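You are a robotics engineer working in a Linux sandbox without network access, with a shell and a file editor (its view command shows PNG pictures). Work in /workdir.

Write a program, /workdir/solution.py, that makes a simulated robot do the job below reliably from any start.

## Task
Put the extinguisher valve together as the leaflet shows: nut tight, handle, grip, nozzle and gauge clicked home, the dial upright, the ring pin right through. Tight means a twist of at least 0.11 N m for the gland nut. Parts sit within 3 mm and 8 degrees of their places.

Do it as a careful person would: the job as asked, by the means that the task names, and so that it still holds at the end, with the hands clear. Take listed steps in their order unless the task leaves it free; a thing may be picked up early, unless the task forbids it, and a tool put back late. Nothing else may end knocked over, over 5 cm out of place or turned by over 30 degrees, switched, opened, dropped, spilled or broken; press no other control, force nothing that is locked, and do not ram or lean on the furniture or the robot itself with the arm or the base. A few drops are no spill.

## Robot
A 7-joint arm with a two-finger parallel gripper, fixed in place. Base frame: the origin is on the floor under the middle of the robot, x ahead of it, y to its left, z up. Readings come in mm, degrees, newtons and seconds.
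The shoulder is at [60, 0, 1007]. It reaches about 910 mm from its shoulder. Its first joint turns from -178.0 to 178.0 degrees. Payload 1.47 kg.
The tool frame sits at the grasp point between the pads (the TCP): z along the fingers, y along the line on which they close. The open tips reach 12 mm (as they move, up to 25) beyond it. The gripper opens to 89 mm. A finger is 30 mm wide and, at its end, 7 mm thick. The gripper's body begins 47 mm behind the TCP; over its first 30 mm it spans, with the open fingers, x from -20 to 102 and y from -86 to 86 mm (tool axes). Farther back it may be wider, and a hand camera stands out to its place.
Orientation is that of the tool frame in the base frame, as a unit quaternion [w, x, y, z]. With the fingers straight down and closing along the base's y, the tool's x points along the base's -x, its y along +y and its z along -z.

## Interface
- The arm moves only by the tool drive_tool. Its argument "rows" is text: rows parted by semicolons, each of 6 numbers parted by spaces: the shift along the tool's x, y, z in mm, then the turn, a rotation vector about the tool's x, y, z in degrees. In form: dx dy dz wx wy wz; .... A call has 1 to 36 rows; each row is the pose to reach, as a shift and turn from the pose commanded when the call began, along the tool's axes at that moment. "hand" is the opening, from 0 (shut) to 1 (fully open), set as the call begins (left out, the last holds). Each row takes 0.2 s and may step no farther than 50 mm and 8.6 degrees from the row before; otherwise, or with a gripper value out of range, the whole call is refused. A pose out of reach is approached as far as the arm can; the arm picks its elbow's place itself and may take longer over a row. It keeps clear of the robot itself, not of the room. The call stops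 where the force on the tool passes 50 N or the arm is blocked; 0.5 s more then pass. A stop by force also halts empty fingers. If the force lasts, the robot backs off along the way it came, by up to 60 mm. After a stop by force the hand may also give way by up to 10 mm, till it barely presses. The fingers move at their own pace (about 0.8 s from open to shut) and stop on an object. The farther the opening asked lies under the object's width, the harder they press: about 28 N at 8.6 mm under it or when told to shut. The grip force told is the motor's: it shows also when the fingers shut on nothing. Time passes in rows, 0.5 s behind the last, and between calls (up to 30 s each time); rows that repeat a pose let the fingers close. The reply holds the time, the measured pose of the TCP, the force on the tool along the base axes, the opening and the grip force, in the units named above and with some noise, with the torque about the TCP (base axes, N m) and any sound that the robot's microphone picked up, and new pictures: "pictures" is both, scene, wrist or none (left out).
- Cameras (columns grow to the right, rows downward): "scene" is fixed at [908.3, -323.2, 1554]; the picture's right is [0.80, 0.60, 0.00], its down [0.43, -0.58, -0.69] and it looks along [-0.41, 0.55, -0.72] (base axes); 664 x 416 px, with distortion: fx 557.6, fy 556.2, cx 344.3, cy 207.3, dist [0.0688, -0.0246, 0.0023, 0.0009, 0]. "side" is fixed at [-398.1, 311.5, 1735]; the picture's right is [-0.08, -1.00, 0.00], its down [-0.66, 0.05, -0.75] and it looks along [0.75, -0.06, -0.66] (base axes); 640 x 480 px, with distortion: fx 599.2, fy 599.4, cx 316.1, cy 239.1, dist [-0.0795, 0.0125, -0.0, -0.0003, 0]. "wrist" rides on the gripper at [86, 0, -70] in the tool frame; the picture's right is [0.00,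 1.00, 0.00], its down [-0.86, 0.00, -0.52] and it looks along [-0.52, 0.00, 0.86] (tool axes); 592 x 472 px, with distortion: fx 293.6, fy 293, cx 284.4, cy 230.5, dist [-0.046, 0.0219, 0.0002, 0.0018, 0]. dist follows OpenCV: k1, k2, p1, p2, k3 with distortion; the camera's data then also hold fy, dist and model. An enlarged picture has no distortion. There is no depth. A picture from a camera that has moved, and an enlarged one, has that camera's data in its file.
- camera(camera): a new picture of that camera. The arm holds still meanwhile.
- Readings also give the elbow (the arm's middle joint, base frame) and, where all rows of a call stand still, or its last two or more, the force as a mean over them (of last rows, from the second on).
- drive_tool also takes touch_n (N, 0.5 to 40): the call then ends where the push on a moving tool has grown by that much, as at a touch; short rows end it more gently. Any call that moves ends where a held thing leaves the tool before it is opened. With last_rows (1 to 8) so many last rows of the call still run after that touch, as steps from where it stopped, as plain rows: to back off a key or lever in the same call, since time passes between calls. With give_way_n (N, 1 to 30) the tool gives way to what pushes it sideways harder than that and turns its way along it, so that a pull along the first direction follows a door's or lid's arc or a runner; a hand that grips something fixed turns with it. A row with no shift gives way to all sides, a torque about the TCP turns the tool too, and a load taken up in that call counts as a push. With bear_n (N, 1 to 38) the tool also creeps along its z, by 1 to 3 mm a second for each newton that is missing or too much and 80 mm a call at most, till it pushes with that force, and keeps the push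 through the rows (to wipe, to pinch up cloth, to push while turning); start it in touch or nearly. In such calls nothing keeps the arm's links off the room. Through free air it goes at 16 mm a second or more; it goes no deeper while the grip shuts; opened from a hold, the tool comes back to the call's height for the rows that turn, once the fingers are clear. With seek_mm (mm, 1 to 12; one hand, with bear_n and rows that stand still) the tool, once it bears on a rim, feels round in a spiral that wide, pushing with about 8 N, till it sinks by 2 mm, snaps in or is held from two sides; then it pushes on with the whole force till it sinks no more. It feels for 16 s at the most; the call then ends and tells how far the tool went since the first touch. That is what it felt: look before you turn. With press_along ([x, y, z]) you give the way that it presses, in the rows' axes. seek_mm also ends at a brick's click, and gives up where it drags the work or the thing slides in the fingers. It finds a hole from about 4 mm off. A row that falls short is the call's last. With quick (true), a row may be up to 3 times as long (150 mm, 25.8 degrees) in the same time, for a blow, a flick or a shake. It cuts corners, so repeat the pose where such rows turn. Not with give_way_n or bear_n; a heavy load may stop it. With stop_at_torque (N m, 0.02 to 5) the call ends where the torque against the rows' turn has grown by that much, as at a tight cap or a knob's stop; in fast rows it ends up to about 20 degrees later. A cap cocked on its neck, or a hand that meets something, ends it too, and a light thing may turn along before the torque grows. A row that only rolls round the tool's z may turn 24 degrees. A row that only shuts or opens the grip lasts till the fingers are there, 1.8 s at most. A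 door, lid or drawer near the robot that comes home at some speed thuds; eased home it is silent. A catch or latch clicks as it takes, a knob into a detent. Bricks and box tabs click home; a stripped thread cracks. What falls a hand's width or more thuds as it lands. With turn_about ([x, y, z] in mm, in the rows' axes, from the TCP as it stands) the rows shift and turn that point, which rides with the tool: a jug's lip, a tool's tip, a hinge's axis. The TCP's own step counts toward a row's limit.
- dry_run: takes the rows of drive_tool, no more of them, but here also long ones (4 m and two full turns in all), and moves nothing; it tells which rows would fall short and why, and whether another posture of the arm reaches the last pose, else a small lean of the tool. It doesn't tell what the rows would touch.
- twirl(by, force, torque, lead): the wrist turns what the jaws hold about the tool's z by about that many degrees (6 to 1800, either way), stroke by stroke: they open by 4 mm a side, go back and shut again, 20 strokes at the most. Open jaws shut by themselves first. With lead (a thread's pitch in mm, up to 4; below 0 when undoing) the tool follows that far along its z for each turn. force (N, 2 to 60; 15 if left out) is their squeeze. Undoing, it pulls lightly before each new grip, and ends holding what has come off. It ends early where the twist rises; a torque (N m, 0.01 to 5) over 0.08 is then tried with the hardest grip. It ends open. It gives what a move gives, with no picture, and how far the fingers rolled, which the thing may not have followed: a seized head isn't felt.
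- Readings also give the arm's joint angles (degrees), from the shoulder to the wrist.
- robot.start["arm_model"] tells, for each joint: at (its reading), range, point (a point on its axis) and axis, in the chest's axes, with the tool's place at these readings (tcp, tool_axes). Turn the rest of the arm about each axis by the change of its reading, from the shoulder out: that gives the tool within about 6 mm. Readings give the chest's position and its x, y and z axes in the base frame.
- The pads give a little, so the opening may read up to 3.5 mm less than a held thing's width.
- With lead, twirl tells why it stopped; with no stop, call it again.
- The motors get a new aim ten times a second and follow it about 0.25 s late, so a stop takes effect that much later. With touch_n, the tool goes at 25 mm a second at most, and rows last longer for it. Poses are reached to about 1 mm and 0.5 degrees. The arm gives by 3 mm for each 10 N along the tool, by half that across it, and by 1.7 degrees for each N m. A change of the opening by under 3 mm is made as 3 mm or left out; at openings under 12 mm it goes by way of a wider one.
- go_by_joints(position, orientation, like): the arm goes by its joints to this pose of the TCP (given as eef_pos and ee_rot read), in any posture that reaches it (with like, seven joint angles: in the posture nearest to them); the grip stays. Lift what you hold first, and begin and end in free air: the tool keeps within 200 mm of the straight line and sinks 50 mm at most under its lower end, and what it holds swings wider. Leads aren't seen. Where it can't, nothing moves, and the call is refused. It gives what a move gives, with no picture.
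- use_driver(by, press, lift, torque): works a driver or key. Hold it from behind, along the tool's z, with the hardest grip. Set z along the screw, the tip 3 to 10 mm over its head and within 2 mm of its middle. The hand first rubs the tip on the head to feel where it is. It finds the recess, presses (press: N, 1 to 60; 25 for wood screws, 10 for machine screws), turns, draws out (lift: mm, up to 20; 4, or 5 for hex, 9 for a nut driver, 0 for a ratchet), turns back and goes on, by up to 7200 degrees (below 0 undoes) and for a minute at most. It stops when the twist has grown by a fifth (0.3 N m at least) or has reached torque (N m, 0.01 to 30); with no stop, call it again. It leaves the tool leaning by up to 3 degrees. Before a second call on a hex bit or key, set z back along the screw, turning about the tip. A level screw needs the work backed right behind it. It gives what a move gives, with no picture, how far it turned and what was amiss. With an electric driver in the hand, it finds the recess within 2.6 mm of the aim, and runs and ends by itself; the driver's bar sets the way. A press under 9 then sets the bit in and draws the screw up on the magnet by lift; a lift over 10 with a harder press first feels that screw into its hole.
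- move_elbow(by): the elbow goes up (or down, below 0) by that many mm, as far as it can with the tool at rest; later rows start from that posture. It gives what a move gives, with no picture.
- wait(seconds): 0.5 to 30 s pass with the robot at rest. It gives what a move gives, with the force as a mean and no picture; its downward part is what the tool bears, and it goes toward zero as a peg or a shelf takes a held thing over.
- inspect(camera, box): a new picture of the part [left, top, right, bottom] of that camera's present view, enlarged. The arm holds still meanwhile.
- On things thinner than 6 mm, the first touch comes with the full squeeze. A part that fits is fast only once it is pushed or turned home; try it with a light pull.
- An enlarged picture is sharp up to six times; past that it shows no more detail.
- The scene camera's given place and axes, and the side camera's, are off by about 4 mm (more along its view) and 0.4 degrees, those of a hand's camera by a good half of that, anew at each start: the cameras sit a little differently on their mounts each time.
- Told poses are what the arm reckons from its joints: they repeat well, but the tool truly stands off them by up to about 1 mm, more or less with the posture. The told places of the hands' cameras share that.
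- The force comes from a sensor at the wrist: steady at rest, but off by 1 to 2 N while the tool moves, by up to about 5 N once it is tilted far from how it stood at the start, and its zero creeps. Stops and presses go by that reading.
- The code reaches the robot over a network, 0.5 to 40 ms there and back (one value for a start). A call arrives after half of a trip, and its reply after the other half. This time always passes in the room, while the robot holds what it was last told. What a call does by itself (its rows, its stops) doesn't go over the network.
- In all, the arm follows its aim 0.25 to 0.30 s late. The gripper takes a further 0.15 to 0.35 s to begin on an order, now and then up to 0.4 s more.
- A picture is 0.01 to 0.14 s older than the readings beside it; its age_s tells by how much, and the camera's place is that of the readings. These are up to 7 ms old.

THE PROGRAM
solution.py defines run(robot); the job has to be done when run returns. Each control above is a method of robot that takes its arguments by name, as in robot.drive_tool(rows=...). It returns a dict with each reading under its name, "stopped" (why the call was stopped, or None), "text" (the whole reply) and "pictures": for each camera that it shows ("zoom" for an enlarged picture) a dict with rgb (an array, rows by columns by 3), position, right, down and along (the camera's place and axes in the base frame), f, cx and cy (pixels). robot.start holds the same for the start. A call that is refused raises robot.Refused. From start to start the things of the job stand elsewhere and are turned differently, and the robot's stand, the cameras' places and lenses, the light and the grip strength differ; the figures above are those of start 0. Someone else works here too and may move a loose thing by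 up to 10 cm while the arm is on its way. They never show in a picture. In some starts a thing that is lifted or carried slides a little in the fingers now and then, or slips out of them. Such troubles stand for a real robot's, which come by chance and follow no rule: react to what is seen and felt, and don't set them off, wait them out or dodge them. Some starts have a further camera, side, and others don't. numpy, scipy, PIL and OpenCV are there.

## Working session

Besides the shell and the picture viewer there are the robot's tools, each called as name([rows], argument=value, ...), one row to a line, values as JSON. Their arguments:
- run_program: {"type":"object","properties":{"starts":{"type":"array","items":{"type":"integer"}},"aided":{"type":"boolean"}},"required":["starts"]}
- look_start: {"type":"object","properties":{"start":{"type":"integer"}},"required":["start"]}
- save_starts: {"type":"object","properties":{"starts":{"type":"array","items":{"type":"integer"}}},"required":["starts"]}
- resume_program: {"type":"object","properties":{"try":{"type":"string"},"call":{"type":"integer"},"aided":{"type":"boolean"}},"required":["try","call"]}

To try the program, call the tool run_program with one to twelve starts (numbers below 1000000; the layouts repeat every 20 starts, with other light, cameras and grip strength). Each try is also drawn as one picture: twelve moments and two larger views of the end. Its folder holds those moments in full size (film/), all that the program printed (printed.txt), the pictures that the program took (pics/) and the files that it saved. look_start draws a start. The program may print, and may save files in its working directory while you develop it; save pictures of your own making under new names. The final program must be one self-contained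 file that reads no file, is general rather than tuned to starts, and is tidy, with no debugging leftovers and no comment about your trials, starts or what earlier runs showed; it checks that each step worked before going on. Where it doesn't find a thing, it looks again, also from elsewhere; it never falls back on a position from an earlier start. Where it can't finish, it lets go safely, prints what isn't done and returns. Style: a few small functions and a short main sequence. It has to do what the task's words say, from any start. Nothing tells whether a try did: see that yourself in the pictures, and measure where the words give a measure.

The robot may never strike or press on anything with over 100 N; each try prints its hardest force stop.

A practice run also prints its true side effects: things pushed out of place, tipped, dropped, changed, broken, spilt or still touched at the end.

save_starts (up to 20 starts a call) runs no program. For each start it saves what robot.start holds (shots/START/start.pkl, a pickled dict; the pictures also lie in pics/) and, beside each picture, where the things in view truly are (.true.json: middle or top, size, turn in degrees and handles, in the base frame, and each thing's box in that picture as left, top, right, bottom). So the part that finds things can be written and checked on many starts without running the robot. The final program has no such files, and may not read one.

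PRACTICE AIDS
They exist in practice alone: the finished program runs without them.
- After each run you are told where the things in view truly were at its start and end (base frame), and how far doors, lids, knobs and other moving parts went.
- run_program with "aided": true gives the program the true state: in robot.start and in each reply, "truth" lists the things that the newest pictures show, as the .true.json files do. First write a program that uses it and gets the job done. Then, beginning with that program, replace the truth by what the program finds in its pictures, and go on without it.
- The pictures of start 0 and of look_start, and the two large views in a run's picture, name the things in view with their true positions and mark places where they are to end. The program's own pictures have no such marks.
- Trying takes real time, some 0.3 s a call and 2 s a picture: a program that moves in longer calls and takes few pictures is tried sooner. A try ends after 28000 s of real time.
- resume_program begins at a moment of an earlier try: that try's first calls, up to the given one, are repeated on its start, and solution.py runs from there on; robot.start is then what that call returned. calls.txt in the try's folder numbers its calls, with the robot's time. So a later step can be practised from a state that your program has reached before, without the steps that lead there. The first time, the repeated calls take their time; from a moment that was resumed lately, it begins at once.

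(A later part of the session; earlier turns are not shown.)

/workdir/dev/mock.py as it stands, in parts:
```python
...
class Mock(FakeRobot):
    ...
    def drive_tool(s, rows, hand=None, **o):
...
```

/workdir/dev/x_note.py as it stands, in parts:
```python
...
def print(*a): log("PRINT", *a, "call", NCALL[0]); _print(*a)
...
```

```bash
cd /workdir; dev/py dev/ends.py 44; echo; cat dev/snaps.py | head -20; head -3 runs/044_start124/calls.txt | cut -c1-300; grep -c "snap" runs/044_start*/calls.txt
```

```text
120 view 48 roll 0.7 (0.89); 121 view 44 roll -0.5 (0.86); 122 view 42 roll 1.8 (0.87); 123 view 45 roll 0.7 (0.85); 124 view 46 roll 3.0 (0.87); 125 view 51 roll 1.8 (0.90); 126 view 50 roll -0.7 (0.91); 
import sys,re,glob,numpy as np,collections
R=collections.defaultdict(list)
for d in sorted(sum([glob.glob('/workdir/runs/%03d_start*'%int(a)) for a in sys.argv[1:]],[])):
    F=[];name=None
    for l in open(d+'/log.txt'):
        m=re.match(r'    \d+ .*? w (\S+) F \[(.*?)\]',l)
        if l.startswith('PLAN'): name=l.split(' rest')[0].split()[-1]
        if m:
            F.append(np.abs(np.array(m[2].split(),float)).max())
            if 'snap' in l: R[name].append('%s:%.0f%s'%(d.split('start')[1],max(F[-2:]),'' if 'tool' in l or int(d.split('/')[-1][:3])<24 else 't'))
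for k,v in R.items(): print(k,*v)
1 4.8 s go_by_joints
2 4.8 s inspect
3 7.4 s go_by_joints
runs/044_start120/calls.txt:0
runs/044_start121/calls.txt:0
runs/044_start122/calls.txt:0
runs/044_start123/calls.txt:0
runs/044_start124/calls.txt:0
runs/044_start125/calls.txt:0
runs/044_start126/calls.txt:0
```

View /workdir/v/ends.png

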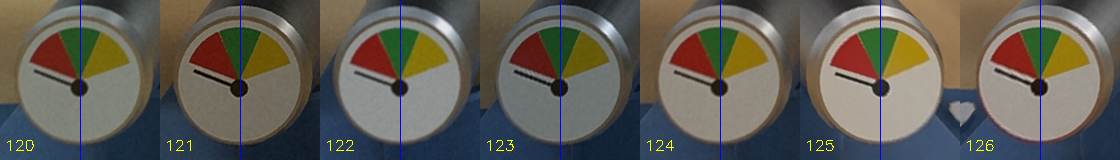

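View /workdir/runs/044_start124/film.png

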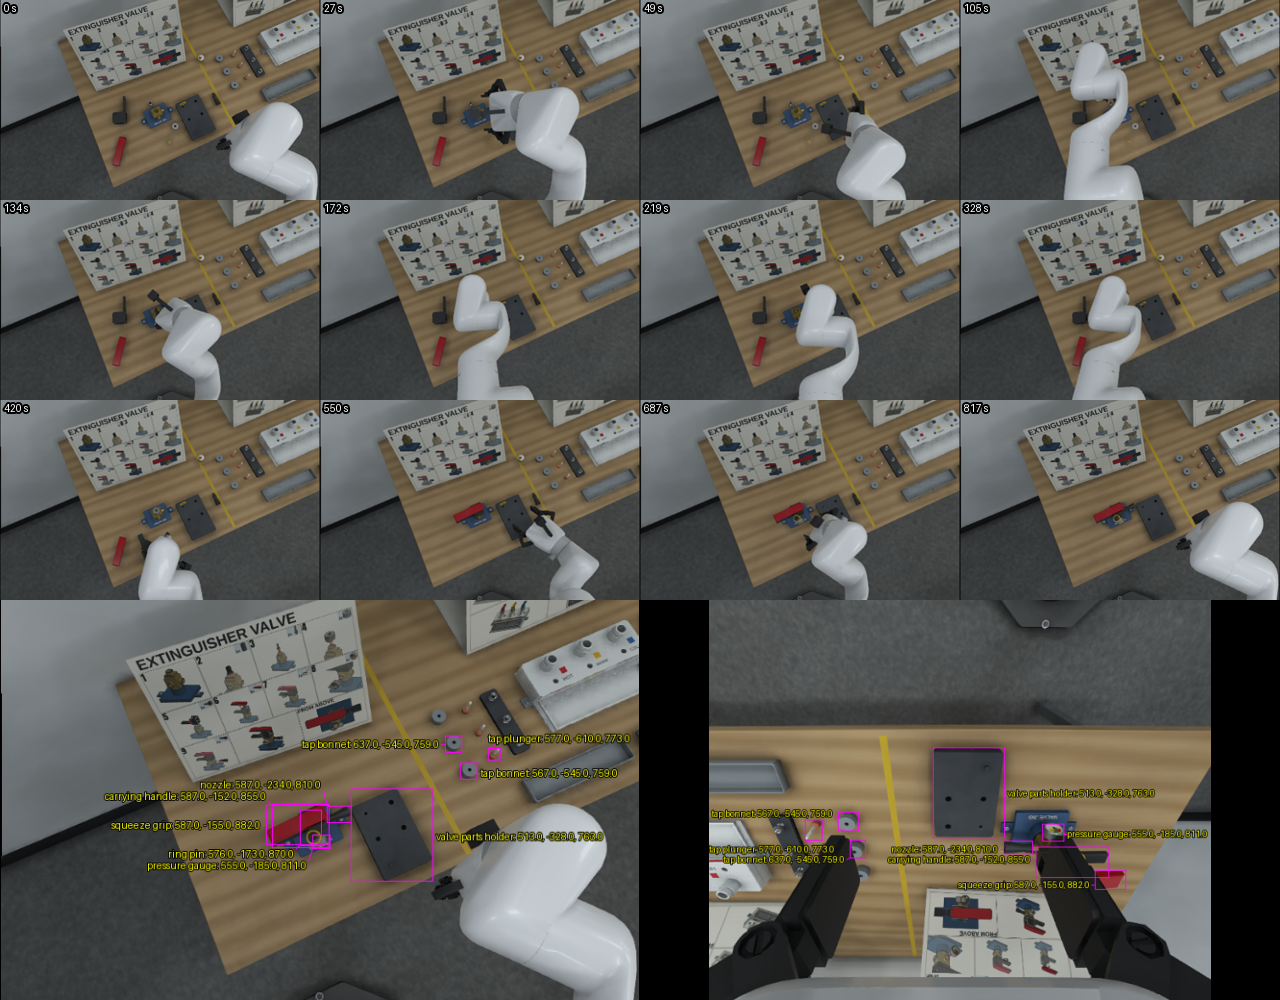

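run_program(starts=[127,128,129,130,131,132,133])

```text
start 127: the program ran to its end; ended at 935 s after 483 calls; force stops 0; side effects: none; picture: runs/045_start127/film.png
truly, at the start (base frame, mm): valve spring middle [684.0, 73.0, 762.0], turned -56.0 degrees; valve stem middle [567.0, -89.0, 772.0], turned 57.0 degrees; ring pin middle [543.0, 144.0, 791.0], turned -54.0 degrees; gland nut middle [392.0, 144.0, 758.0], turned -129.0 degrees; carrying handle middle [370.0, 377.0, 769.0], turned 95.0 degrees; squeeze grip middle [252.0, 306.0, 758.0], turned 2.0 degrees; pressure gauge middle [630.0, 219.0, 762.0], turned 129.0 degrees; nozzle middle [550.0, 22.0, 759.0], turned -57.0 degrees
truly, at the end (base frame, mm): valve spring middle [440.0, 249.0, 826.0], turned 2.0 degrees; valve stem middle [440.0, 249.0, 851.0], turned 104.0 degrees; ring pin middle [424.0, 250.0, 870.0], turned -45.0 degrees; gland nut middle [440.0, 249.0, 848.0], turned -112.0 degrees; carrying handle middle [417.0, 272.0, 855.0], turned -45.0 degrees; squeeze grip middle [419.0, 270.0, 882.0], turned -45.0 degrees; pressure gauge middle [417.0, 226.0, 811.0], turned -45.0 degrees; nozzle middle [474.0, 214.0, 811.0], turned -135.0 degrees

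start 128: the program ran to its end; ended at 1217 s after 620 calls; force stops 0; side effects: none; picture: runs/045_start128/film.png
truly, at the start (base frame, mm): valve spring middle [619.0, 224.0, 762.0], turned -170.0 degrees; valve stem middle [590.0, 54.0, 772.0], turned -176.0 degrees; ring pin middle [677.0, 57.0, 791.0], turned -45.0 degrees; gland nut middle [464.0, 63.0, 758.0], turned 144.0 degrees; carrying handle middle [447.0, 270.0, 769.0], turned -16.0 degrees; squeeze grip middle [359.0, 163.0, 758.0], turned -154.0 degrees; pressure gauge middle [739.0, 101.0, 762.0], turned -62.0 degrees; nozzle middle [722.0, -64.0, 759.0], turned -167.0 degrees; valve parts holder middle [655.0, -9.0, 762.0], turned -45.0 degrees
truly, at the end (base frame, mm): valve spring middle [546.0, 143.0, 826.0], turned -162.0 degrees; valve stem middle [546.0, 143.0, 851.0], turned -161.0 degrees; ring pin middle [530.0, 143.0, 870.0], turned 136.0 degrees; gland nut middle [546.0, 143.0, 848.0], turned 178.0 degrees; carrying handle middle [523.0, 166.0, 855.0], turned -45.0 degrees; squeeze grip middle [525.0, 164.0, 882.0], turned -45.0 degrees; pressure gauge middle [523.0, 120.0, 811.0], turned -45.0 degrees; nozzle middle [580.0, 108.0, 811.0], turned 44.0 degrees; valve parts holder middle [655.0, -9.0, 763.0], turned -45.0 degrees
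the ring pin has slid too far in the fingers; trying again
the ring pin slipped out of the fingers; trying again
the gauge did not go in; trying again

start 129: the program ran to its end; ended at 973 s after 534 calls; force stops 0; side effects: none; picture: runs/045_start129/film.png
truly, at the start (base frame, mm): valve spring middle [491.0, 258.0, 762.0], turned 177.0 degrees; valve stem middle [662.0, 299.0, 772.0], turned 115.0 degrees; ring pin middle [715.0, 176.0, 791.0], turned -46.0 degrees; gland nut middle [527.0, 182.0, 758.0], turned 163.0 degrees; carrying handle middle [498.0, 417.0, 769.0], turned 122.0 degrees; squeeze grip middle [424.0, 297.0, 758.0], turned -167.0 degrees; pressure gauge middle [847.0, 81.0, 762.0], turned -23.0 degrees; nozzle middle [759.0, 56.0, 759.0], turned 94.0 degrees
truly, at the end (base frame, mm): valve spring middle [581.0, 249.0, 826.0], turned 40.0 degrees; valve stem middle [581.0, 249.0, 851.0], turned 116.0 degrees; ring pin middle [565.0, 250.0, 870.0], turned 134.0 degrees; gland nut middle [581.0, 249.0, 848.0], turned -163.0 degrees; carrying handle middle [558.0, 272.0, 855.0], turned -45.0 degrees; squeeze grip middle [560.0, 270.0, 882.0], turned -45.0 degrees; pressure gauge middle [559.0, 226.0, 811.0], turned -45.0 degrees; nozzle middle [616.0, 214.0, 809.0], turned -130.0 degrees
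the nozzle slipped out of the fingers; trying again

start 130: the program ran to its end; ended at 1107 s after 582 calls; force stops 0; side effects: none; picture: runs/045_start130/film.png
truly, at the start (base frame, mm): valve spring middle [356.0, 322.0, 762.0], turned 168.0 degrees; valve stem middle [494.0, 344.0, 772.0], turned -56.0 degrees; ring pin middle [565.0, 192.0, 791.0], turned -40.0 degrees; gland nut middle [374.0, 166.0, 758.0], turned -42.0 degrees; carrying handle middle [385.0, 408.0, 769.0], turned 147.0 degrees; squeeze grip middle [286.0, 263.0, 758.0], turned -169.0 degrees; pressure gauge middle [744.0, 139.0, 762.0], turned 136.0 degrees; nozzle middle [619.0, 55.0, 759.0], turned 159.0 degrees; leaflet middle [616.0, 437.0, 883.0], turned -44.0 degrees; valve parts holder middle [549.0, 124.0, 762.0], turned -40.0 degrees
truly, at the end (base frame, mm): valve spring middle [440.0, 250.0, 826.0], turned 69.0 degrees; valve stem middle [440.0, 249.0, 851.0], turned -71.0 degrees; ring pin middle [424.0, 250.0, 870.0], turned -45.0 degrees; gland nut middle [440.0, 249.0, 848.0], turned -12.0 degrees; carrying handle middle [417.0, 272.0, 855.0], turned -45.0 degrees; squeeze grip middle [419.0, 270.0, 882.0], turned -45.0 degrees; pressure gauge middle [417.0, 226.0, 811.0], turned -45.0 degrees; nozzle middle [474.0, 214.0, 811.0], turned 43.0 degrees; leaflet middle [616.0, 437.0, 883.0], turned -44.0 degrees; valve parts holder middle [549.0, 124.0, 763.0], turned -40.0 degrees
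the ring pin has slid too far in the fingers; trying again
the ring pin slipped out of the fingers; trying again
the ring pin slipped out of the fingers; trying again

start 131: the program ran to its end; ended at 887 s after 450 calls; force stops 0; side effects: none; picture: runs/045_start131/film.png
truly, at the start (base frame, mm): valve spring middle [520.0, 323.0, 762.0], turned -112.0 degrees; valve stem middle [434.0, 205.0, 772.0], turned -11.0 degrees; ring pin middle [536.0, 198.0, 791.0], turned -45.0 degrees; gland nut middle [302.0, 182.0, 758.0], turned -157.0 degrees; carrying handle middle [317.0, 426.0, 769.0], turned 70.0 degrees; squeeze grip middle [247.0, 303.0, 758.0], turned 132.0 degrees; pressure gauge middle [585.0, 231.0, 762.0], turned -47.0 degrees; nozzle middle [549.0, 47.0, 759.0], turned -92.0 degrees; valve parts holder middle [514.0, 132.0, 762.0], turned -45.0 degrees
truly, at the end (base frame, mm): valve spring middle [404.0, 285.0, 826.0], turned -76.0 degrees; valve stem middle [404.0, 284.0, 851.0], turned -95.0 degrees; ring pin middle [388.0, 285.0, 870.0], turned -44.0 degrees; gland nut middle [404.0, 284.0, 848.0], turned -124.0 degrees; carrying handle middle [381.0, 307.0, 855.0], turned -45.0 degrees; squeeze grip middle [383.0, 305.0, 882.0], turned -45.0 degrees; pressure gauge middle [382.0, 262.0, 811.0], turned -45.0 degrees; nozzle middle [439.0, 249.0, 810.0], turned 40.0 degrees; valve parts holder middle [514.0, 132.0, 763.0], turned -45.0 degrees
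the stem slipped out of the fingers; trying again

start 132: the program ran to its end; ended at 1213 s after 589 calls; force stops 0; side effects: none; picture: runs/045_start132/film.png
truly, at the start (base frame, mm): valve spring middle [471.0, 189.0, 757.0], turned -45.0 degrees; valve stem middle [470.0, 165.0, 772.0], turned -97.0 degrees; ring pin middle [635.0, 185.0, 791.0], turned -47.0 degrees; gland nut middle [441.0, 98.0, 758.0], turned 35.0 degrees; carrying handle middle [418.0, 376.0, 769.0], turned 149.0 degrees; squeeze grip middle [365.0, 203.0, 758.0], turned -52.0 degrees; pressure gauge middle [770.0, 144.0, 762.0], turned 68.0 degrees; nozzle middle [624.0, 37.0, 759.0], turned -83.0 degrees
truly, at the end (base frame, mm): valve spring middle [510.0, 248.0, 826.0], turned -62.0 degrees; valve stem middle [510.0, 249.0, 851.0], turned -83.0 degrees; ring pin middle [494.0, 250.0, 870.0], turned -44.0 degrees; gland nut middle [511.0, 249.0, 848.0], turned 65.0 degrees; carrying handle middle [488.0, 272.0, 855.0], turned -45.0 degrees; squeeze grip middle [489.0, 270.0, 882.0], turned -45.0 degrees; pressure gauge middle [488.0, 226.0, 811.0], turned -45.0 degrees; nozzle middle [545.0, 214.0, 811.0], turned -138.0 degrees

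start 133: the program ran to its end; ended at 1100 s after 566 calls; force stops 0; side effects: none; picture: runs/045_start133/film.png
truly, at the start (base frame, mm): valve spring middle [581.0, 83.0, 762.0], turned 171.0 degrees; valve stem middle [607.0, 130.0, 772.0], turned -45.0 degrees; ring pin middle [737.0, 158.0, 791.0], turned -38.0 degrees; gland nut middle [393.0, 197.0, 758.0], turned -26.0 degrees; carrying handle middle [485.0, 372.0, 769.0], turned -43.0 degrees; squeeze grip middle [353.0, 327.0, 758.0], turned -147.0 degrees; pressure gauge middle [812.0, 74.0, 765.0], turned 60.0 degrees; nozzle middle [782.0, 42.0, 759.0], turned 99.0 degrees
truly, at the end (base frame, mm): valve spring middle [581.0, 250.0, 826.0], turned -175.0 degrees; valve stem middle [581.0, 249.0, 851.0], turned -30.0 degrees; ring pin middle [565.0, 249.0, 870.0], turned 135.0 degrees; gland nut middle [581.0, 249.0, 848.0], turned 125.0 degrees; carrying handle middle [558.0, 272.0, 855.0], turned -45.0 degrees; squeeze grip middle [560.0, 270.0, 882.0], turned -45.0 degrees; pressure gauge middle [559.0, 226.0, 811.0], turned -45.0 degrees; nozzle middle [144.0, 121.0, 55.0], turned -106.0 degrees
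the grip slipped out of the fingers; trying again
the nozzle slipped out of the fingers; trying again
Stopped: the nozzle was not found. Not done: nozzle.
```

View /workdir/runs/045_start133/film.png

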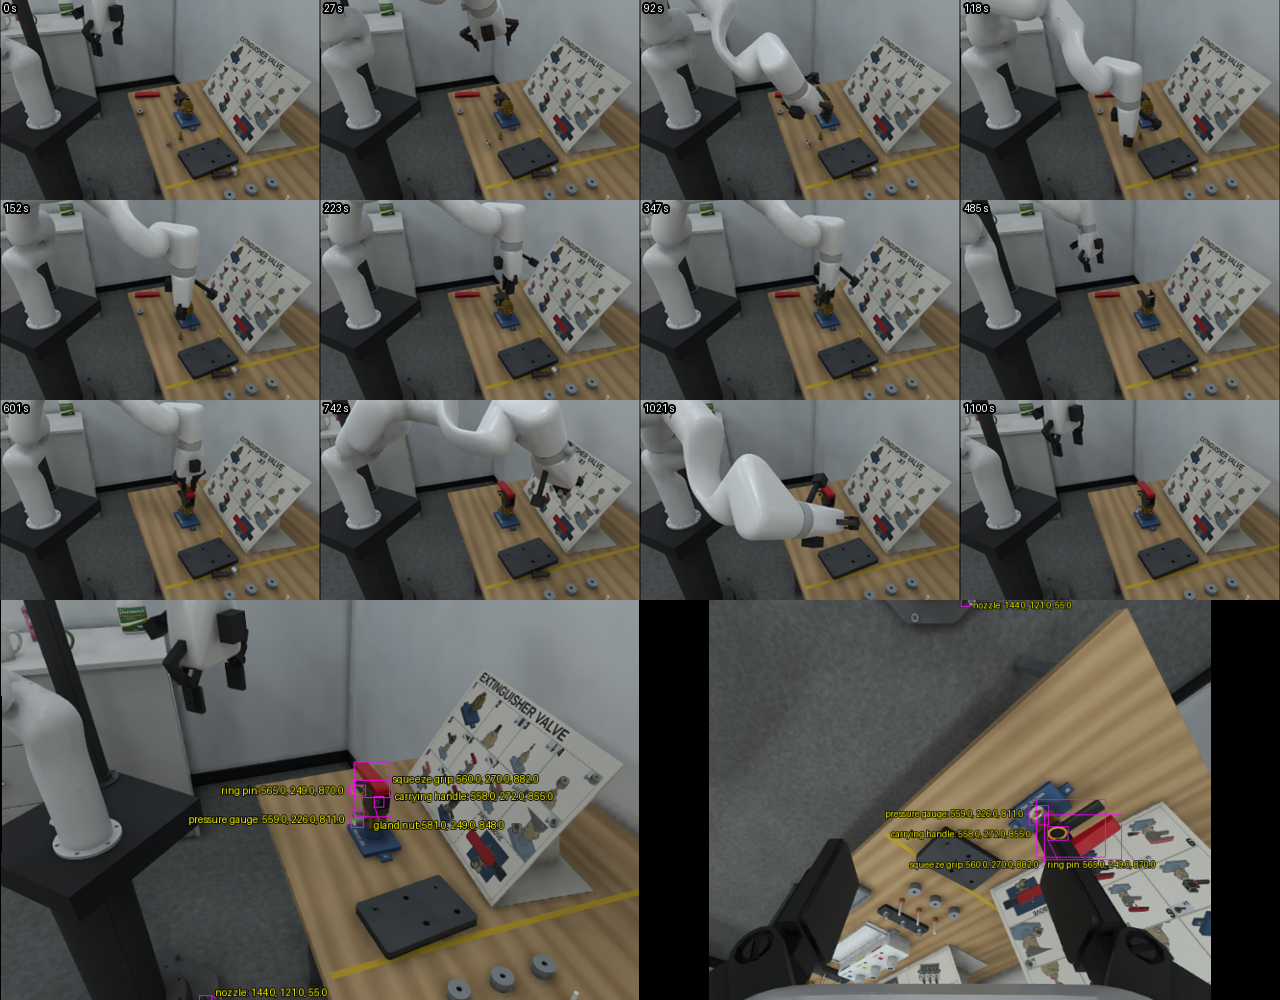

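```bash
cd /workdir; dev/py dev/ends.py 45; echo; cat dev/pics.py; ls runs/045_start133/pics | grep png | tail -62 | tr '\n' ' '; awk '{printf "%s:%s:%s ", $1,$2,substr($4,1,3)}' runs/045_start133/calls.txt | tr ' ' '\n' | sed -n '395,470p' | tr '\n' ' '; ls runs/045_start133/film
```

```text
127 view 52 roll 0.7 (0.91); 128 view 41 roll 1.0 (0.88); 129 view 47 roll -0.6 (0.85); 130 view 51 roll 0.4 (0.93); 131 view 47 roll -1.4 (0.91); 132 view 49 roll -0.2 (0.92); 133 view 56 roll -8.0 (0.00); 
"""pics.py RUN START FIRST COUNT: sheet of a try's close-ups by their order"""
import sys, glob, cv2, numpy as np
run,start,first,count=map(int,sys.argv[1:5])
p=sorted(glob.glob('/workdir/runs/%03d_start%d/pics/*_zoom.png'%(run,start)),key=lambda f:int(f.split('/')[-1].split('_')[0]))
ims=[]
for k,f in list(enumerate(p))[first:first+count]:
    im=cv2.resize(cv2.imread(f),(250,200),interpolation=cv2.INTER_AREA); cv2.putText(im,'%d/%s'%(k,f.split('/')[-1][:3]),(4,16),0,.5,(0,255,255),1); ims.append(im)
while len(ims)%5: ims.append(0*ims[0])
cv2.imwrite(sys.argv[5] if len(sys.argv)>5 else '/workdir/v/a.png',np.vstack([np.hstack(ims[i:i+5]) for i in range(0,len(ims),5)]))
334_zoom.png 336_zoom.png 339_zoom.png 344_zoom.png 351_zoom.png 369_zoom.png 379_zoom.png 381_zoom.png 384_zoom.png 389_zoom.png 394_zoom.png 416_zoom.png 428_zoom.png 433_zoom.png 440_zoom.png 449_zoom.png 460_zoom.png 465_zoom.png 471_zoom.png 482_zoom.png 502_zoom.png 507_zoom.png 510_zoom.png 514_zoom.png 521_zoom.png 531_zoom.png 539_zoom.png 541_zoom.png 543_zoom.png 545_zoom.png 547_zoom.png 549_zoom.png 551_zoom.png 553_zoom.png 555_zoom.png 557_zoom.png 559_zoom.png 562_zoom.png 564_zoom.png 566_zoom.png 568_zoom.png 570_zoom.png 572_zoom.png 574_zoom.png 576_zoom.png 578_zoom.png 580_zoom.png 582_zoom.png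 584_zoom.png 586_zoom.png 589_zoom.png 591_zoom.png 593_zoom.png 595_zoom.png 597_zoom.png 599_zoom.png 603_zoom.png 605_zoom.png 607_zoom.png 609_zoom.png 611_zoom.png 613_zoom.png 395:827.3:dri 396:828.3:dri 397:831.1:dri 398:832.3:dri 399:833.5:dri 400:834.8:dri 401:838.9:go_ 402:842.9:dri 403:842.9:ins 404:844.0:dri 405:845.0:dri 406:847.4:dri 407:848.4:dri 408:849.6:dri 409:851.0:dri 410:852.4:dri 411:855.1:go_ 412:855.9:dri 413:857.5:dri 414:857.5:ins 415:858.7:dri 416:860.2:go_ 417:861.8:go_ 418:863.0:dri 419:863.0:ins 420:867.2:dri 421:868.5:dri 422:873.2:go_ 423:877.8:dri 424:877.8:ins 425:879.2:dri 426:880.2:dri 427:883.0:dri 428:884.4:dri 429:885.6:dri 430:886.9:dri 431:889.5:go_ 432:892.0:go_ 433:897.4:dri 434:898.3:dri 435:898.4:ins 436:899.5:dri 437:901.5:dri 438:902.7:dri 439:903.9:dri 440:905.1:dri 441:906.3:dri 442:907.5:dri 443:908.7:dri 444:910.0:dri 445:910.8:dri 446:912.2:dri 447:913.6:dri 448:915.8:dri 449:917.6:go_ 450:919.4:go_ 451:921.2:go_ 452:922.4:dri 453:924.0:dri 454:924.0:ins 455:925.6:dri 456:928.8:go_ 457:932.0:go_ 458:933.2:dri 459:933.2:ins 460:938.5:go_ 461:939.3:dri 462:939.3:ins 463:940.7:dri 464:942.5:go_ 465:943.7:dri 466:943.7:ins 467:957.4:dri 468:958.7:dri 469:961.2:go_ 470:963.8:go_ 00_0s.png
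01_27s.png
02_92s.png
03_118s.png
04_152s.png
05_223s.png
06_347s.png
07_485s.png
08_601s.png
09_742s.png
10_1021s.png
11_1100s.png
```

```bash
cd /workdir && awk '{printf "%s:%s:%s ", $1,$2,substr($4,1,3)}' runs/045_start133/calls.txt | tr ' ' '\n' | sed -n '459,500p' | tr '\n' ' '; N=$(ls runs/045_start133/pics/*_zoom.png | wc -l); echo $N; dev/py dev/pics.py 45 133 $((N-41)) 10; cat runs/045_start133/pics/531_zoom.json | cut -c1-500
```

```text
459:933.2:ins 460:938.5:go_ 461:939.3:dri 462:939.3:ins 463:940.7:dri 464:942.5:go_ 465:943.7:dri 466:943.7:ins 467:957.4:dri 468:958.7:dri 469:961.2:go_ 470:963.8:go_ 471:968.7:dri 472:968.7:ins 473:970.2:dri 474:971.2:dri 475:974.0:dri 476:975.7:dri 477:976.9:dri 478:978.9:dri 479:981.0:go_ 480:983.1:go_ 481:990.9:dri 482:990.9:ins 483:992.0:dri 484:993.0:dri 485:994.7:dri 486:996.1:dri 487:997.2:dri 488:999.1:go_ 489:1000.7:dri 490:1000.8:ins 491:1002.4:go_ 492:1002.4:ins 493:1004.6:go_ 494:1004.7:ins 495:1006.2:go_ 496:1006.3:ins 497:1007.8:go_ 498:1007.9:ins 499:1010.2:go_ 500:1010.3:ins 134
{"position": [342.4, 399.1, 869.0], "right": [0.8637, 0.4984, 0.0747], "down": [0.396, -0.7629, 0.5111], "along": [0.3117, -0.4119, -0.8562], "f": 657.7, "cx": 301.5, "cy": 49.7, "age_s": 0.038}
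```

View /workdir/v/a.png

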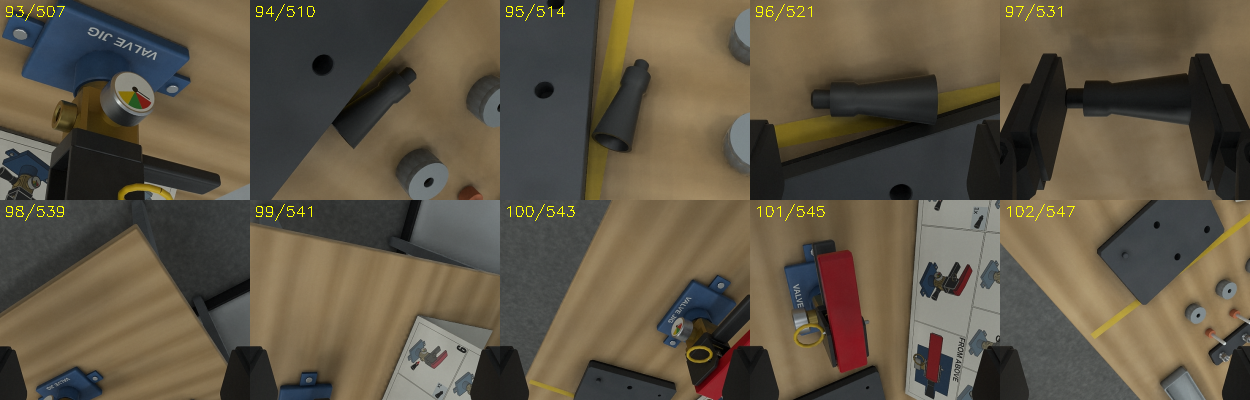

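```bash
cd /workdir && cat > solution.py <<'EOF'
def run(robot):
    s = robot.start
    print(s["text"][:900])
    print([t for t in s.get("truth", []) if "nozzle" in t["name"]])
    for i in range(3):
        r = robot.drive_tool(rows="0 0 0 0 0 0", pictures="both")
        print(r["time_s"], r["gripper_width"], r.get("heard"), [t for t in r.get("truth", []) if "nozzle" in t["name"]])
EOF
cp /tmp/final_v4.py dev/final_v4.txt
```

```text
(no output)
```

resume_program(try="045_start133", call=485, aided=true)

```text
start 133: the program ran to its end; ended at 998 s after 3 calls; force stops 0; side effects: valve nozzle is still touched; picture: runs/046_start133/film.png
truly, at the start (base frame, mm): valve spring middle [581.0, 83.0, 762.0], turned 171.0 degrees; valve stem middle [607.0, 130.0, 772.0], turned -45.0 degrees; ring pin middle [737.0, 158.0, 791.0], turned -38.0 degrees; gland nut middle [393.0, 197.0, 758.0], turned -26.0 degrees; carrying handle middle [485.0, 372.0, 769.0], turned -43.0 degrees; squeeze grip middle [353.0, 327.0, 758.0], turned -147.0 degrees; pressure gauge middle [812.0, 74.0, 765.0], turned 60.0 degrees; nozzle middle [782.0, 42.0, 759.0], turned 99.0 degrees
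truly, at the end (base frame, mm): valve spring middle [581.0, 250.0, 826.0], turned -175.0 degrees; valve stem middle [581.0, 249.0, 851.0], turned -30.0 degrees; ring pin middle [565.0, 249.0, 870.0], turned 134.0 degrees; gland nut middle [581.0, 249.0, 848.0], turned 125.0 degrees; carrying handle middle [558.0, 272.0, 855.0], turned -45.0 degrees; squeeze grip middle [560.0, 270.0, 882.0], turned -45.0 degrees; pressure gauge middle [558.0, 226.0, 811.0], turned -45.0 degrees; nozzle middle [393.0, 320.0, 759.0], turned 138.0 degrees; leaflet middle [771.0, 391.0, 883.0], turned -50.0 degrees; valve parts holder middle [723.0, 90.0, 763.0], turned -38.0 degrees
time_s: 995.5
eef_pos: [390.4, 327.5, 789.3]
ee_rot: [0.022, 0.493, 0.869, 0.04]
force: [-0.3, 1.0, 1.0]
torque: [-0.17, -0.03, -0.03]
gripper_width: 46.0
grip_force: 25.6
joint angles: [35.1, 14.2, 9.6, 134.2, -7.9, 27.0, -69.7]
elbow: [154.8, 77.0, 1278.1]
joints allow a turn about the tool's z of: [290.0, -140.0]
chest position: [0.1, -0.2, 1007.1]
chest axes: [[1.0, 0.0, 0.0], [0.0, 1.0, 0.0], [0.0, 0.0, 1.0]]
stopped in row 5: the held thing left the tool; the commanded pose is now the measured one
[{'name': 'nozzle', 'centre': [393.0, 320.0, 759.0], 'size': [23.0, 23.0, 55.0], 'yaw': 138.0, 'tilt': 86, 'foot_top_z': [743.0, 775.0]}]
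996.3 46.0 None [{'name': 'nozzle', 'centre': [393.0, 320.0, 759.0], 'size': [23.0, 23.0, 55.0], 'yaw': 138.0, 'tilt': 86, 'foot_top_z': [743.0, 775.0]}]
997.2 46.0 None [{'name': 'nozzle', 'centre': [393.0, 320.0, 759.0], 'size': [23.0, 23.0, 55.0], 'yaw': 138.0, 'tilt': 86, 'foot_top_z': [743.0, 775.0]}]
998.0 46.0 None [{'name': 'nozzle', 'centre': [393.0, 320.0, 759.0], 'size': [23.0, 23.0, 55.0], 'yaw': 138.0, 'tilt': 86, 'foot_top_z': [743.0, 775.0]}]
```

```bash
cd /workdir && cp /tmp/final_v4.py solution.py && for f in $(grep -l "left the" runs/0[23]*/log.txt); do echo "== $f"; grep -B1 -A3 "left the" $f | grep -v "^--" | cut -c1-170; done | head -150
```

```text
== runs/020_start2/log.txt
    235 [drive] t=447.7 r=332 [-175.66 -139.32  141.76] w 27.9 F [-0.21 -0.5   0.1 ]   
    236 [go_by] t=451.4 r=335 [-17.18 -11.08 177.96] w 0.0 F [0.28 0.   0.2 ] thud the held thing left the tool; the commanded pose is now the measured one 
TROUBLE the grip slipped out of the fingers
    237 [go_by] t=454.3 r=336 [-295.87 -171.46  269.76] w 0.0 F [-0.21 -0.21  0.3 ]   
    238 [picture 51]
TROUBLE the nozzle slipped out of the fingers
    447 [drive] t=777.3 r=581 [ 62.71  27.91 160.96] w 0.0 F [ 0.   -0.14  0.9 ]  stopped in row 4: the held thing left the tool; the commanded pose is now the measured o
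    448 [go_by] t=778.9 r=583 [-197.59    1.2   218.16] w 0.0 F [0.07 0.35 1.  ]   
    449 [go_by] t=780.4 r=584 [-330.6  -134.06  261.86] w 0.0 F [-0.14  0.42  1.1 ]   
    450 [picture 102]
== runs/023_start2/log.txt
    250 [drive] t=515.0 r=463 [140.35  76.78  85.62] w 4.0 F [-0.21 -0.26  0.48]   
    251 [drive] t=516.4 r=464 [140.28  77.27 110.12] w 0.0 F [-0.35 -0.35  0.3 ]  stopped in row 3: the held thing left the tool; the commande 
PRINT the ring pin slipped out of the fingers; trying again call 251
CHECKPOINT ring pin 251
    252 [drive] t=517.8 r=466 [139.86  77.27 177.42] w 0.0 F [-0.28 -0.43  0.4 ]   
== runs/024_start13/log.txt
    760 [drive] t=1500.8 r=1272 [ -5.2 -71.   53.1] w 18.4 F [ 0.8 -1.9  1.8] | [ -1. -31.  60.] 90/-45.0   
    761 [drive] t=1501.6 r=1272 [ -6.3 -84.5  53.2] w 18.9 F [0.2 2.5 1. ] | [ -1. -31.  60.] 90/-45.0  stopped in row 2: the held thing left the tool; the commande 
    762 [drive] t=1503.8 r=1273 [ -6.6 -84.9 246.2] w 18.9 F [0.6 2.6 1. ] | [ -1. -31.  60.] 90/-45.0   
    763 [go_by] t=1505.6 r=1274 [ -66.2 -139.1  165.1] w 18.9 F [0.6 1.6 0.7] | [ -1. -31.  60.] 90/-45.0   
    764 [go_by] t=1507.3 r=1275 [ -33.8 -145.9  169.4] w 18.9 F [0.2 0.4 0.7] | [ -1. -31.  60.] 90/-45.0   
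== runs/024_start18/log.txt
    197 [drive] t=408.2 r=342 [-135.6   77.5   51. ] w 45.9 F [-0.2 -1.1  0.5] | [-100.   75.   19.] 90/104.0   
    198 [drive] t=409.4 r=343 [-135.5   77.2   75.8] w 35.1 F [-0.4 -1.2  0.4] | [-96.  93.  17.] 90/106.0 tool [25.9 42.8 53.1]  stopped in row 3: the held thing left th
    199 [drive] t=411.0 r=344 [-135.3   76.7  202.1] w 0.0 F [-0.2 -0.9  0.6] | [-96.  93.  17.] 90/106.0 tool [ 69.8  42.9 171.6]   
PRINT the handle slipped out of the fingers; trying again call 199
CHECKPOINT handle 199
    291 [drive] t=569.2 r=456 [-124.4  113.9   64.8] w 45.9 F [-1.5  1.8 -3.3] | [-141.   79.   44.] 90/0.0 tool [ -7.9 -34.5  25.2]   
    292 [drive] t=571.0 r=458 [-123.4  114.6  189.9] w 0.0 F [-1.6  1.9 -2.3] | [-88. 104.  19.] 90/-7.0 tool [-160.1  -10.6   69.5]  stopped in row 5: the held thing lef
PRINT the handle slipped out of the fingers; trying again call 292
    293 [go_by] t=572.6 r=458 [-299.6   -6.6  224.2] w 0.0 F [-1.  -0.7 -0.3] | [-88. 104.  19.] 90/-7.0   
    294 [go_by] t=574.2 r=459 [-336.4 -134.9  267.4] w 0.0 F [-0.1 -1.9  0.7] | [-88. 104.  19.] 90/-7.0   
    333 [drive] t=637.4 r=511 [-72.1 135.7  78.1] w 45.9 F [-1.1  1.9 -1.9] | [-89. 103.  44.] 91/-8.0 tool [ 9.7 34.5 35.3]   
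    334 [drive] t=638.8 r=512 [-72.4 135.9 199.6] w 30.8 F [-0.9  1.3 -0.9] | [-23.  91.  21.] 90/9.0 tool [149.9  38.2 111.8]  stopped in row 5: the held thing left the 
PRINT the hand was held up on its way; trying again call 334
    335 [go_by] t=639.7 r=513 [-72.1 135.6 157.6] w 0.0 F [-1.1  2.1 -1.5] | [-23.  91.  21.] 90/9.0 tool [124.7  38.6  78.1]   
CHECKPOINT handle 335
== runs/027_start1/log.txt
    485 [drive] t=790.0 r=725 [-173.4 -137.8   61. ] w 28.1 F [-0.9 -0.2  0.2] | [-171.  -82.   32.] 0/-138.0 tool [46.6 -0.  42.3]   
    486 [drive] t=791.4 r=726 [-173.8 -137.5  140.9] w 0.0 F [-1.  -0.3  0.7] | [-173.  -87.    8.] 0/-143.0 tool [ 14.6  -1.5 141.3]  stopped in row 3: the held thing le
PRINT the grip slipped out of the fingers; trying again call 486
    487 [go_by] t=793.2 r=727 [-98.1 -50.5 220.3] w 0.0 F [-1.  -0.6  0.7] | [-173.  -87.    8.] 0/-143.0   
    488 [drive] t=795.0 r=728 [-98.1 -50.3 220.2] w 88.9 F [-0.7 -0.1  0.8] | [-173.  -87.    8.] 0/-143.0   
    883 [drive] t=1355.1 r=1232 [-178.  -141.    60.5] w 28.1 F [-0.1 -0.8  0.2] | [-174.  -84.   33.] 0/-139.0 tool [48.2  0.4 41. ]   
    884 [drive] t=1356.3 r=1233 [-179.1 -141.4  140.4] w 0.0 F [ 0.4 -0.9  0.4] | [-172.  -80.   14.] 90/-152.0 tool [ 26.9   4.  137.7]  stopped in row 3: the held thing
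PRINT the grip slipped out of the fingers; trying again call 884
    885 [go_by] t=1358.1 r=1234 [-98.3 -50.5 220.9] w 0.0 F [ 0.2 -1.2  1. ] | [-172.  -80.   14.] 90/-152.0   
    886 [drive] t=1359.8 r=1234 [-98.2 -50.6 220.9] w 88.9 F [ 0.2 -1.2  0.8] | [-172.  -80.   14.] 90/-152.0   
    1055 [drive] t=1608.2 r=1434 [-179.6  -41.6   56.4] w 20.5 F [-0.1 -0.4 -0.2] | [-195. -102.    8.] 0/29.0 tool [-29.7   0.2  73.3]   
    1056 [drive] t=1608.7 r=1435 [-179.5  -41.8   56.5] w 0.0 F [-0.  -0.3 -0.9] | [-195. -102.    8.] 0/29.0 tool [-29.6   0.1  73.3]  stopped in row 1: the held thing l
PRINT the grip slipped out of the fingers; trying again call 1056
    1057 [drive] t=1610.0 r=1436 [-179.8  -41.5  134. ] w 0.0 F [-0.4 -0.8 -1. ] | [-195. -102.    8.] 0/29.0   
    1058 [go_by] t=1612.9 r=1438 [-100.   -24.2  229.7] w 0.0 F [-0.2 -0.9 -0. ] | [-195. -102.    8.] 0/29.0   
== runs/028_start1/log.txt
grasp -8 11 force 28.1
    374 [drive] t=676.4 r=466 [-169.9 -126.1  140.3] w 0.0 F [-0.6  0.2 -0.1] | [-172.  -80.    8.] 0/-142.0 tool [ 45.7  -2.7 132.1]  stopped in row 3: the held thing le
== runs/030_start1/log.txt
    129 [drive] t=219.1 r=207 [  11.1 -119.1  134.5] w 27.4 F [-0.1 -0.3 -0.5] | [  11. -119.  114.] 0/66.0 tool [ 0.4 -0.1 20.1]   
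    130 [go_by] t=220.5 r=208 [  2.7 -12.2 157.5] w 0.0 F [-0.4  0.  -0.4] | [ 135. -253. -142.] 85/59.0 tool [-231.9  145.   299.8] thud the held thing left the tool; th
PRINT the gland nut slipped out of the fingers; trying again call 130
    131 [drive] t=221.9 r=209 [  2.8 -12.2 192.6] w 0.0 F [-0.1 -0.3 -0.1] | [  70. -567. -736.] 90/21.0 thud  
    132 [go_by] t=224.3 r=211 [-72.3 -21.1 194.8] w 0.0 F [-0.5 -0.4  0.2] | [  70. -567. -736.] 90/21.0   
== runs/030_start13/log.txt
    481 [drive] t=933.5 r=792 [ -6.1 -69.6  54.1] w 25.5 F [ -2.4 -24.8   2.9] | [  0. -31.  60.] 90/-45.0   
    482 [drive] t=935.0 r=793 [ -5.1 -72.3  54.2] w 20.0 F [0.3 1.6 1.1] | [  0. -31.  60.] 89/-46.0  stopped in row 1: the held thing left the tool; the commande 
    483 [drive] t=936.2 r=794 [ -5.5 -87.   53.9] w 20.0 F [0.1 2.8 1. ] | [  0. -31.  60.] 90/-45.0   
    484 [drive] t=938.3 r=795 [ -6.3 -86.6 246. ] w 20.0 F [-0.   2.4  1. ] | [  0. -31.  60.] 90/-45.0   
    485 [go_by] t=940.0 r=795 [ -62.7 -135.8  169.4] w 20.0 F [-0.   1.7  0.7] | [  0. -31.  60.] 90/-45.0   
    512 [drive] t=982.1 r=817 [ -5.4 -70.7  54.2] w 16.1 F [ 0.1 -1.3  1.7] | [  1. -31.  60.] 90/-45.0   
    513 [drive] t=983.0 r=818 [ -5.6 -83.   54.7] w 20.5 F [0.1 2.8 1.3] | [  1. -31.  60.] 90/-45.0  stopped in row 3: the held thing left the tool; the commande 
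    514 [drive] t=985.1 r=819 [ -17.  -111.2  246.3] w 20.5 F [0.1 2.4 1.2] | [  1. -31.  60.] 90/-45.0   
    515 [go_by] t=986.9 r=820 [ -69.1 -155.   167.6] w 20.5 F [0.1 1.5 0.9] | [  1. -31.  60.] 90/-45.0   
    516 [go_by] t=988.6 r=820 [ -35.6 -152.3  170.3] w 20.5 F [-0.1  0.7  0.4] | [  1. -31.  60.] 90/-45.0   
== runs/030_start14/log.txt
    214 [drive] t=441.9 r=359 [-175.1  113.    75.4] w 46.0 F [-0.1  0.3 -0.5] | [-147.   89.   43.] 90/113.0 tool [ 0.1 34.8 34.4]   
    215 [drive] t=443.4 r=360 [-172.7   92.3  197. ] w 17.6 F [-0.1  0.4  0.5] | [-170.   38.   17.] 90/134.0 tool [ 13.8  22.2 186.3]  stopped in row 5: the held thing l
PRINT the hand was held up on its way; trying again call 215
    216 [go_by] t=445.5 r=362 [-214.8   69.4  157.1] w 0.0 F [-0.8  0.1  0.5] | [-170.   38.   18.] 90/134.0 tool [ -2.5  15.1 148.7]   
CHECKPOINT handle 216
    587 [drive] t=1150.9 r=992 [ -6.3 -69.   54.3] w 29.2 F [  0.9 -23.8   2. ] | [  0. -31.  61.] 90/-45.0 snap  
    588 [drive] t=1152.3 r=993 [ -5.3 -71.4  53.8] w 20.4 F [ 2.1 -0.9 -1.2] | [  0. -31.  61.] 90/-45.0  stopped in row 1: the held thing left the tool; the commande 
    589 [drive] t=1153.2 r=994 [ -5.5 -85.6  54. ] w 20.4 F [ 1.7  0.1 -0.6] | [  0. -31.  61.] 90/-45.0   
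    590 [drive] t=1155.4 r=995 [ -6.  -86.5 246.7] w 20.4 F [ 1.5  0.1 -0.9] | [  0. -31.  61.] 90/-45.0   
    591 [go_by] t=1157.3 r=996 [-148.3 -114.3  200.2] w 20.4 F [ 1.8  1.  -1.3] | [  0. -31.  61.] 90/-45.0   
== runs/033_start1/log.txt
    68 [drive] t=108.0 r=122 [ 225.1 -102.9  140.9] w 13.7 F [-0.2 -0.5  0.2] | [ 226. -102.  118.] 0/92.0 tool [ 1.3 -0.5 22.4]   
    69 [go_by] t=109.9 r=124 [167.9 -93.1 186.7] w 0.0 F [-0.8 -0.1  0.4] | [ 208. -178.    7.] 90/163.0 tool [-113.   -12.4  167.4] thud the held thing left the tool; th
PRINT the spring slipped out of the fingers; trying again call 69
    70 [go_by] t=111.7 r=125 [-36.7 -17.2 192.3] w 0.0 F [ 0.1 -0.5  0.3] | [ 208. -178.    7.] 90/163.0   
    71 [drive] t=113.4 r=126 [-36.5 -17.2 192.7] w 88.9 F [-0.1 -0.5  0.3] | [ 208. -178.    7.] 90/163.0   
    406 [drive] t=771.1 r=734 [-205.2   49.8   65.9] w 46.1 F [-1.  -0.3  0.2] | [-184.   81.   43.] 90/-147.0 tool [-10.1 -34.4  24.7]   
    407 [drive] t=772.5 r=735 [-205.4   49.8  164.6] w 6.8 F [-0.8 -0.9  0.4] | [-246.  103.   19.] 90/-134.0 tool [-147.6  -43.1   42.5]  stopped in row 4: the held thin
PRINT the handle slipped out of the fingers; trying again call 407
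CHECKPOINT handle 407
    408 [go_by] t=774.8 r=736 [-296.3 -176.6  274.9] w 0.0 F [-1.1 -0.2  0.8] | [-246.  103.   19.] 90/-134.0   
    664 [drive] t=1187.0 r=1092 [-237.1 -121.7   26.2] w 37.4 F [-0.4 -0.7  1. ] | [-205. -120.    2.] 90/-134.0   
    665 [drive] t=1188.8 r=1093 [-236.9 -121.1   28.6] w 0.0 F [-0.3 -1.2  3.8] | [-204. -124.    2.] 90/-135.0  stopped in row 1: the held thing left the tool; the comma
    666 [drive] t=1190.2 r=1094 [-236.9 -120.8   28.5] w 38.2 F [-0.2 -0.8  1.7] | [-204. -127.    2.] 90/-135.0   
PRINT the ring pin was not gripped properly; trying again call 666
    667 [drive] t=1191.5 r=1094 [-237.  -121.3   63.1] w 38.2 F [-0.2 -0.6  0.6] | [-204. -127.    2.] 90/-135.0   
    749 [drive] t=1317.3 r=1177 [-12.1 -93.3 143.6] w 28.8 F [-0.  -0.6  1. ] | [ -10. -106.  120.] 90/144.0 tool [12.6 -2.2 23.1]   
    750 [drive] t=1321.7 r=1182 [-12.1 -36.9 142.7] w 0.0 F [-0.3 -1.   0.9] | [ 109. -106.    8.] 98/35.0 tool [  69.4 -120.5  134.6] thud, thud stopped in row 21: the h
PRINT the ring pin slipped out of the fingers; trying again call 750
    751 [drive] t=1323.0 r=1182 [-12.5 -36.9 177.6] w 0.0 F [-0.1 -1.3  0.8] | [121. -91.   2.] 90/-163.0   
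    752 [go_by] t=1327.8 r=1185 [-82.7 -59.8 207.8] w 0.0 F [-0. -1.  1.] | [121. -91.   2.] 90/-163.0   
    848 [drive] t=1464.0 r=1280 [-12.8 -94.4 143.1] w 29.2 F [ 0.2 -0.6  0.2] | [-15. -63. 119.] 90/-39.0 tool [31.8 -2.  23.4]   
    849 [drive] t=1465.6 r=1281 [-12.3 -78.4 143.9] w 0.0 F [-0.1 -1.1  0.5] | [  4. -78.   4.] 92/-123.0 tool [ -0.4  15.4 139.5] thud stopped in row 6: the held thing l
PRINT the ring pin slipped out of the fingers; trying again call 849
    850 [go_by] t=1468.0 r=1282 [-83.7 -32.1 217.8] w 0.0 F [-0.2 -0.5  0.2] | [  4. -78.   2.] 90/-122.0   
    851 [drive] t=1469.8 r=1283 [-84.  -32.  216.6] w 88.9 F [-0.3 -0.7  0.3] | [  4. -78.   2.] 90/-122.0   
    943 [drive] t=1627.7 r=1390 [   6.7 -100.8   25.9] w 37.1 F [ 0.1 -1.  -0.3] | [ -25. -107.    2.] 90/-123.0   
    944 [drive] t=1629.3 r=1391 [  7.2 -99.8  28.5] w 0.0 F [ 0.  -0.5  1.5] | [ -25. -105.    2.] 90/-123.0  stopped in row 1: the held thing left the tool; the commande
    945 [drive] t=1630.6 r=1392 [  7.1 -99.9  28.4] w 38.2 F [-0.  -0.7  0.2] | [ -24. -107.    2.] 90/-123.0   
PRINT the ring pin was not gripped properly; trying again call 945
    946 [drive] t=1632.0 r=1393 [  7.2 -99.7  63.3] w 38.2 F [-0.1 -0.5 -0.3] | [ -24. -107.    2.] 90/-123.0   
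    1049 [drive] t=1782.8 r=1500 [-12.  -93.7 143.2] w 29.2 F [ 0.1 -0.8  0.1] | [-12. -61. 120.] 90/-46.0 tool [32.3  0.1 22.9]   
    1050 [drive] t=1785.2 r=1502 [-12.3 -63.8 143.7] w 0.0 F [-0.  -0.8 -0. ] | [-17. -37. 116.] 100/-60.0 tool [26.5 -5.2 27.3]  stopped in row 11: the held thing left t
PRINT the ring pin slipped out of the fingers; trying again call 1050
    1051 [drive] t=1786.5 r=1503 [-12.6 -64.5 224.3] w 0.0 F [ 0.1 -0.9 -0.1] | [-17. -37. 116.] 100/-60.0   
    1052 [go_by] t=1788.8 r=1504 [-83.7 -32.5 228.8] w 0.0 F [ 0.3 -1.  -0.1] | [-17. -37. 116.] 100/-60.0   
== runs/033_start15/log.txt
    630 [drive] t=1220.6 r=1105 [-245.5  108.5   26.6] w 37.7 F [-0.5 -0.2 -0.2] | [-231.   80.    1.] 90/165.0   
    631 [drive] t=1222.3 r=1107 [-245.8  109.1   29.2] w 0.0 F [-0.5 -0.4  1.7] | [-235.   77.    1.] 90/169.0  stopped in row 1: the held thing left the tool; the comman
    632 [drive] t=1223.7 r=1108 [-245.8  109.3   29. ] w 38.0 F [-0.7 -0.2  0.4] | [-238.   75.    1.] 90/168.0   
PRINT the ring pin was not gripped properly; trying again call 632
    633 [drive] t=1225.0 r=1108 [-245.2  109.6   63.8] w 38.0 F [-0.8  0.2 -0.4] | [-238.   75.    1.] 90/168.0   
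  left 43.1  call 662
    663 [drive] t=1275.1 r=1149 [-18.8 -34.3 153.3] w 0.0 F [-0.8 -5.3  1.3] | [-14. -11. 119.] 93/-44.0 tool [22.9  6.3 33.9]  stopped in row 3: the held thing left the 
PRINT the ring pin slipped out of the fingers; trying again call 663
    664 [drive] t=1276.4 r=1150 [-18.5 -34.5 189.2] w 0.0 F [-0.7 -0.  -0.3] | [-14. -11. 119.] 93/-44.0   
    665 [go_by] t=1278.9 r=1151 [-297.9 -180.7  269.9] w 0.0 F [-0.6 -0.4 -0.3] | [-14. -11. 119.] 93/-44.0   
== runs/033_start19/log.txt
    634 [drive] t=1142.8 r=1034 [-12.3 -89.3 142.5] w 29.2 F [0.5 0.4 0.2] | [-10. -62. 120.] 90/-50.0 tool [27.   1.7 22.9]   
    635 [drive] t=1144.2 r=1035 [-12.2 -75.3 142.1] w 0.0 F [ 0.5 -0.2  0.4] | [ 39. -24.  31.] 130/120.0 tool [ 51.5  50.7 111.6] thud stopped in row 6: the held thing l
PRINT the ring pin slipped out of the fingers; trying again call 635
    636 [go_by] t=1146.7 r=1036 [-78.9 -43.3 216.4] w 0.0 F [0.8 0.4 0.2] | [ 24. -57.  11.] 103/155.0   
    637 [drive] t=1148.4 r=1037 [-78.9 -43.3 216.2] w 88.8 F [0.9 0.4 0.2] | [ 24. -57.  11.] 103/155.0   
== runs/034_start2/log.txt
    552 [go_by] t=1063.1 r=984 [-100.3  100.5  159.8] w 27.9 F [0.4 0.  0.8] | [-141.  100.  169.] 57/-35.0 tool [-29.9   0.2  28.5]   
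    553 [drive] t=1064.3 r=985 [-100.8   99.9   80.5] w 0.0 F [ 0.9 -0.1  1.2] | [-238.  153.    8.] 0/-53.0 tool [-10.1 -39.6 158.5] thud stopped in row 4: the held thin
PRINT the grip slipped out of the fingers; trying again call 553
    554 [drive] t=1066.3 r=987 [-100.8  100.1  253.9] w 0.0 F [0.6 0.4 0.5] | [-238.  153.    8.] 0/-53.0   
    555 [go_by] t=1068.5 r=988 [-100.3   18.2  203.4] w 0.0 F [0.4 0.1 1.2] | [-238.  153.    8.] 0/-53.0   
    600 [drive] t=1146.8 r=1054 [-209.5  147.    61.7] w 27.9 F [0.5 0.1 0.6] | [-238.  151.   33.] 0/-53.0 tool [29.  -0.2 28.7]   
    601 [drive] t=1148.0 r=1055 [-209.4  146.5  141.1] w 0.0 F [ 0.5 -0.2  0.3] | [-235.  141.    8.] 0/-85.0 tool [ 25.3  -9.2 132.9]  stopped in row 3: the held thing l
PRINT the grip slipped out of the fingers; trying again call 601
    602 [go_by] t=1149.8 r=1057 [-97.3 -18.9 226.3] w 0.0 F [0.5 0.2 0.9] | [-235.  141.    8.] 0/-85.0   
    603 [drive] t=1151.6 r=1058 [-97.4 -18.8 226.3] w 88.7 F [0.5 0.2 0.9] | [-235.  141.    8.] 0/-85.0   
```

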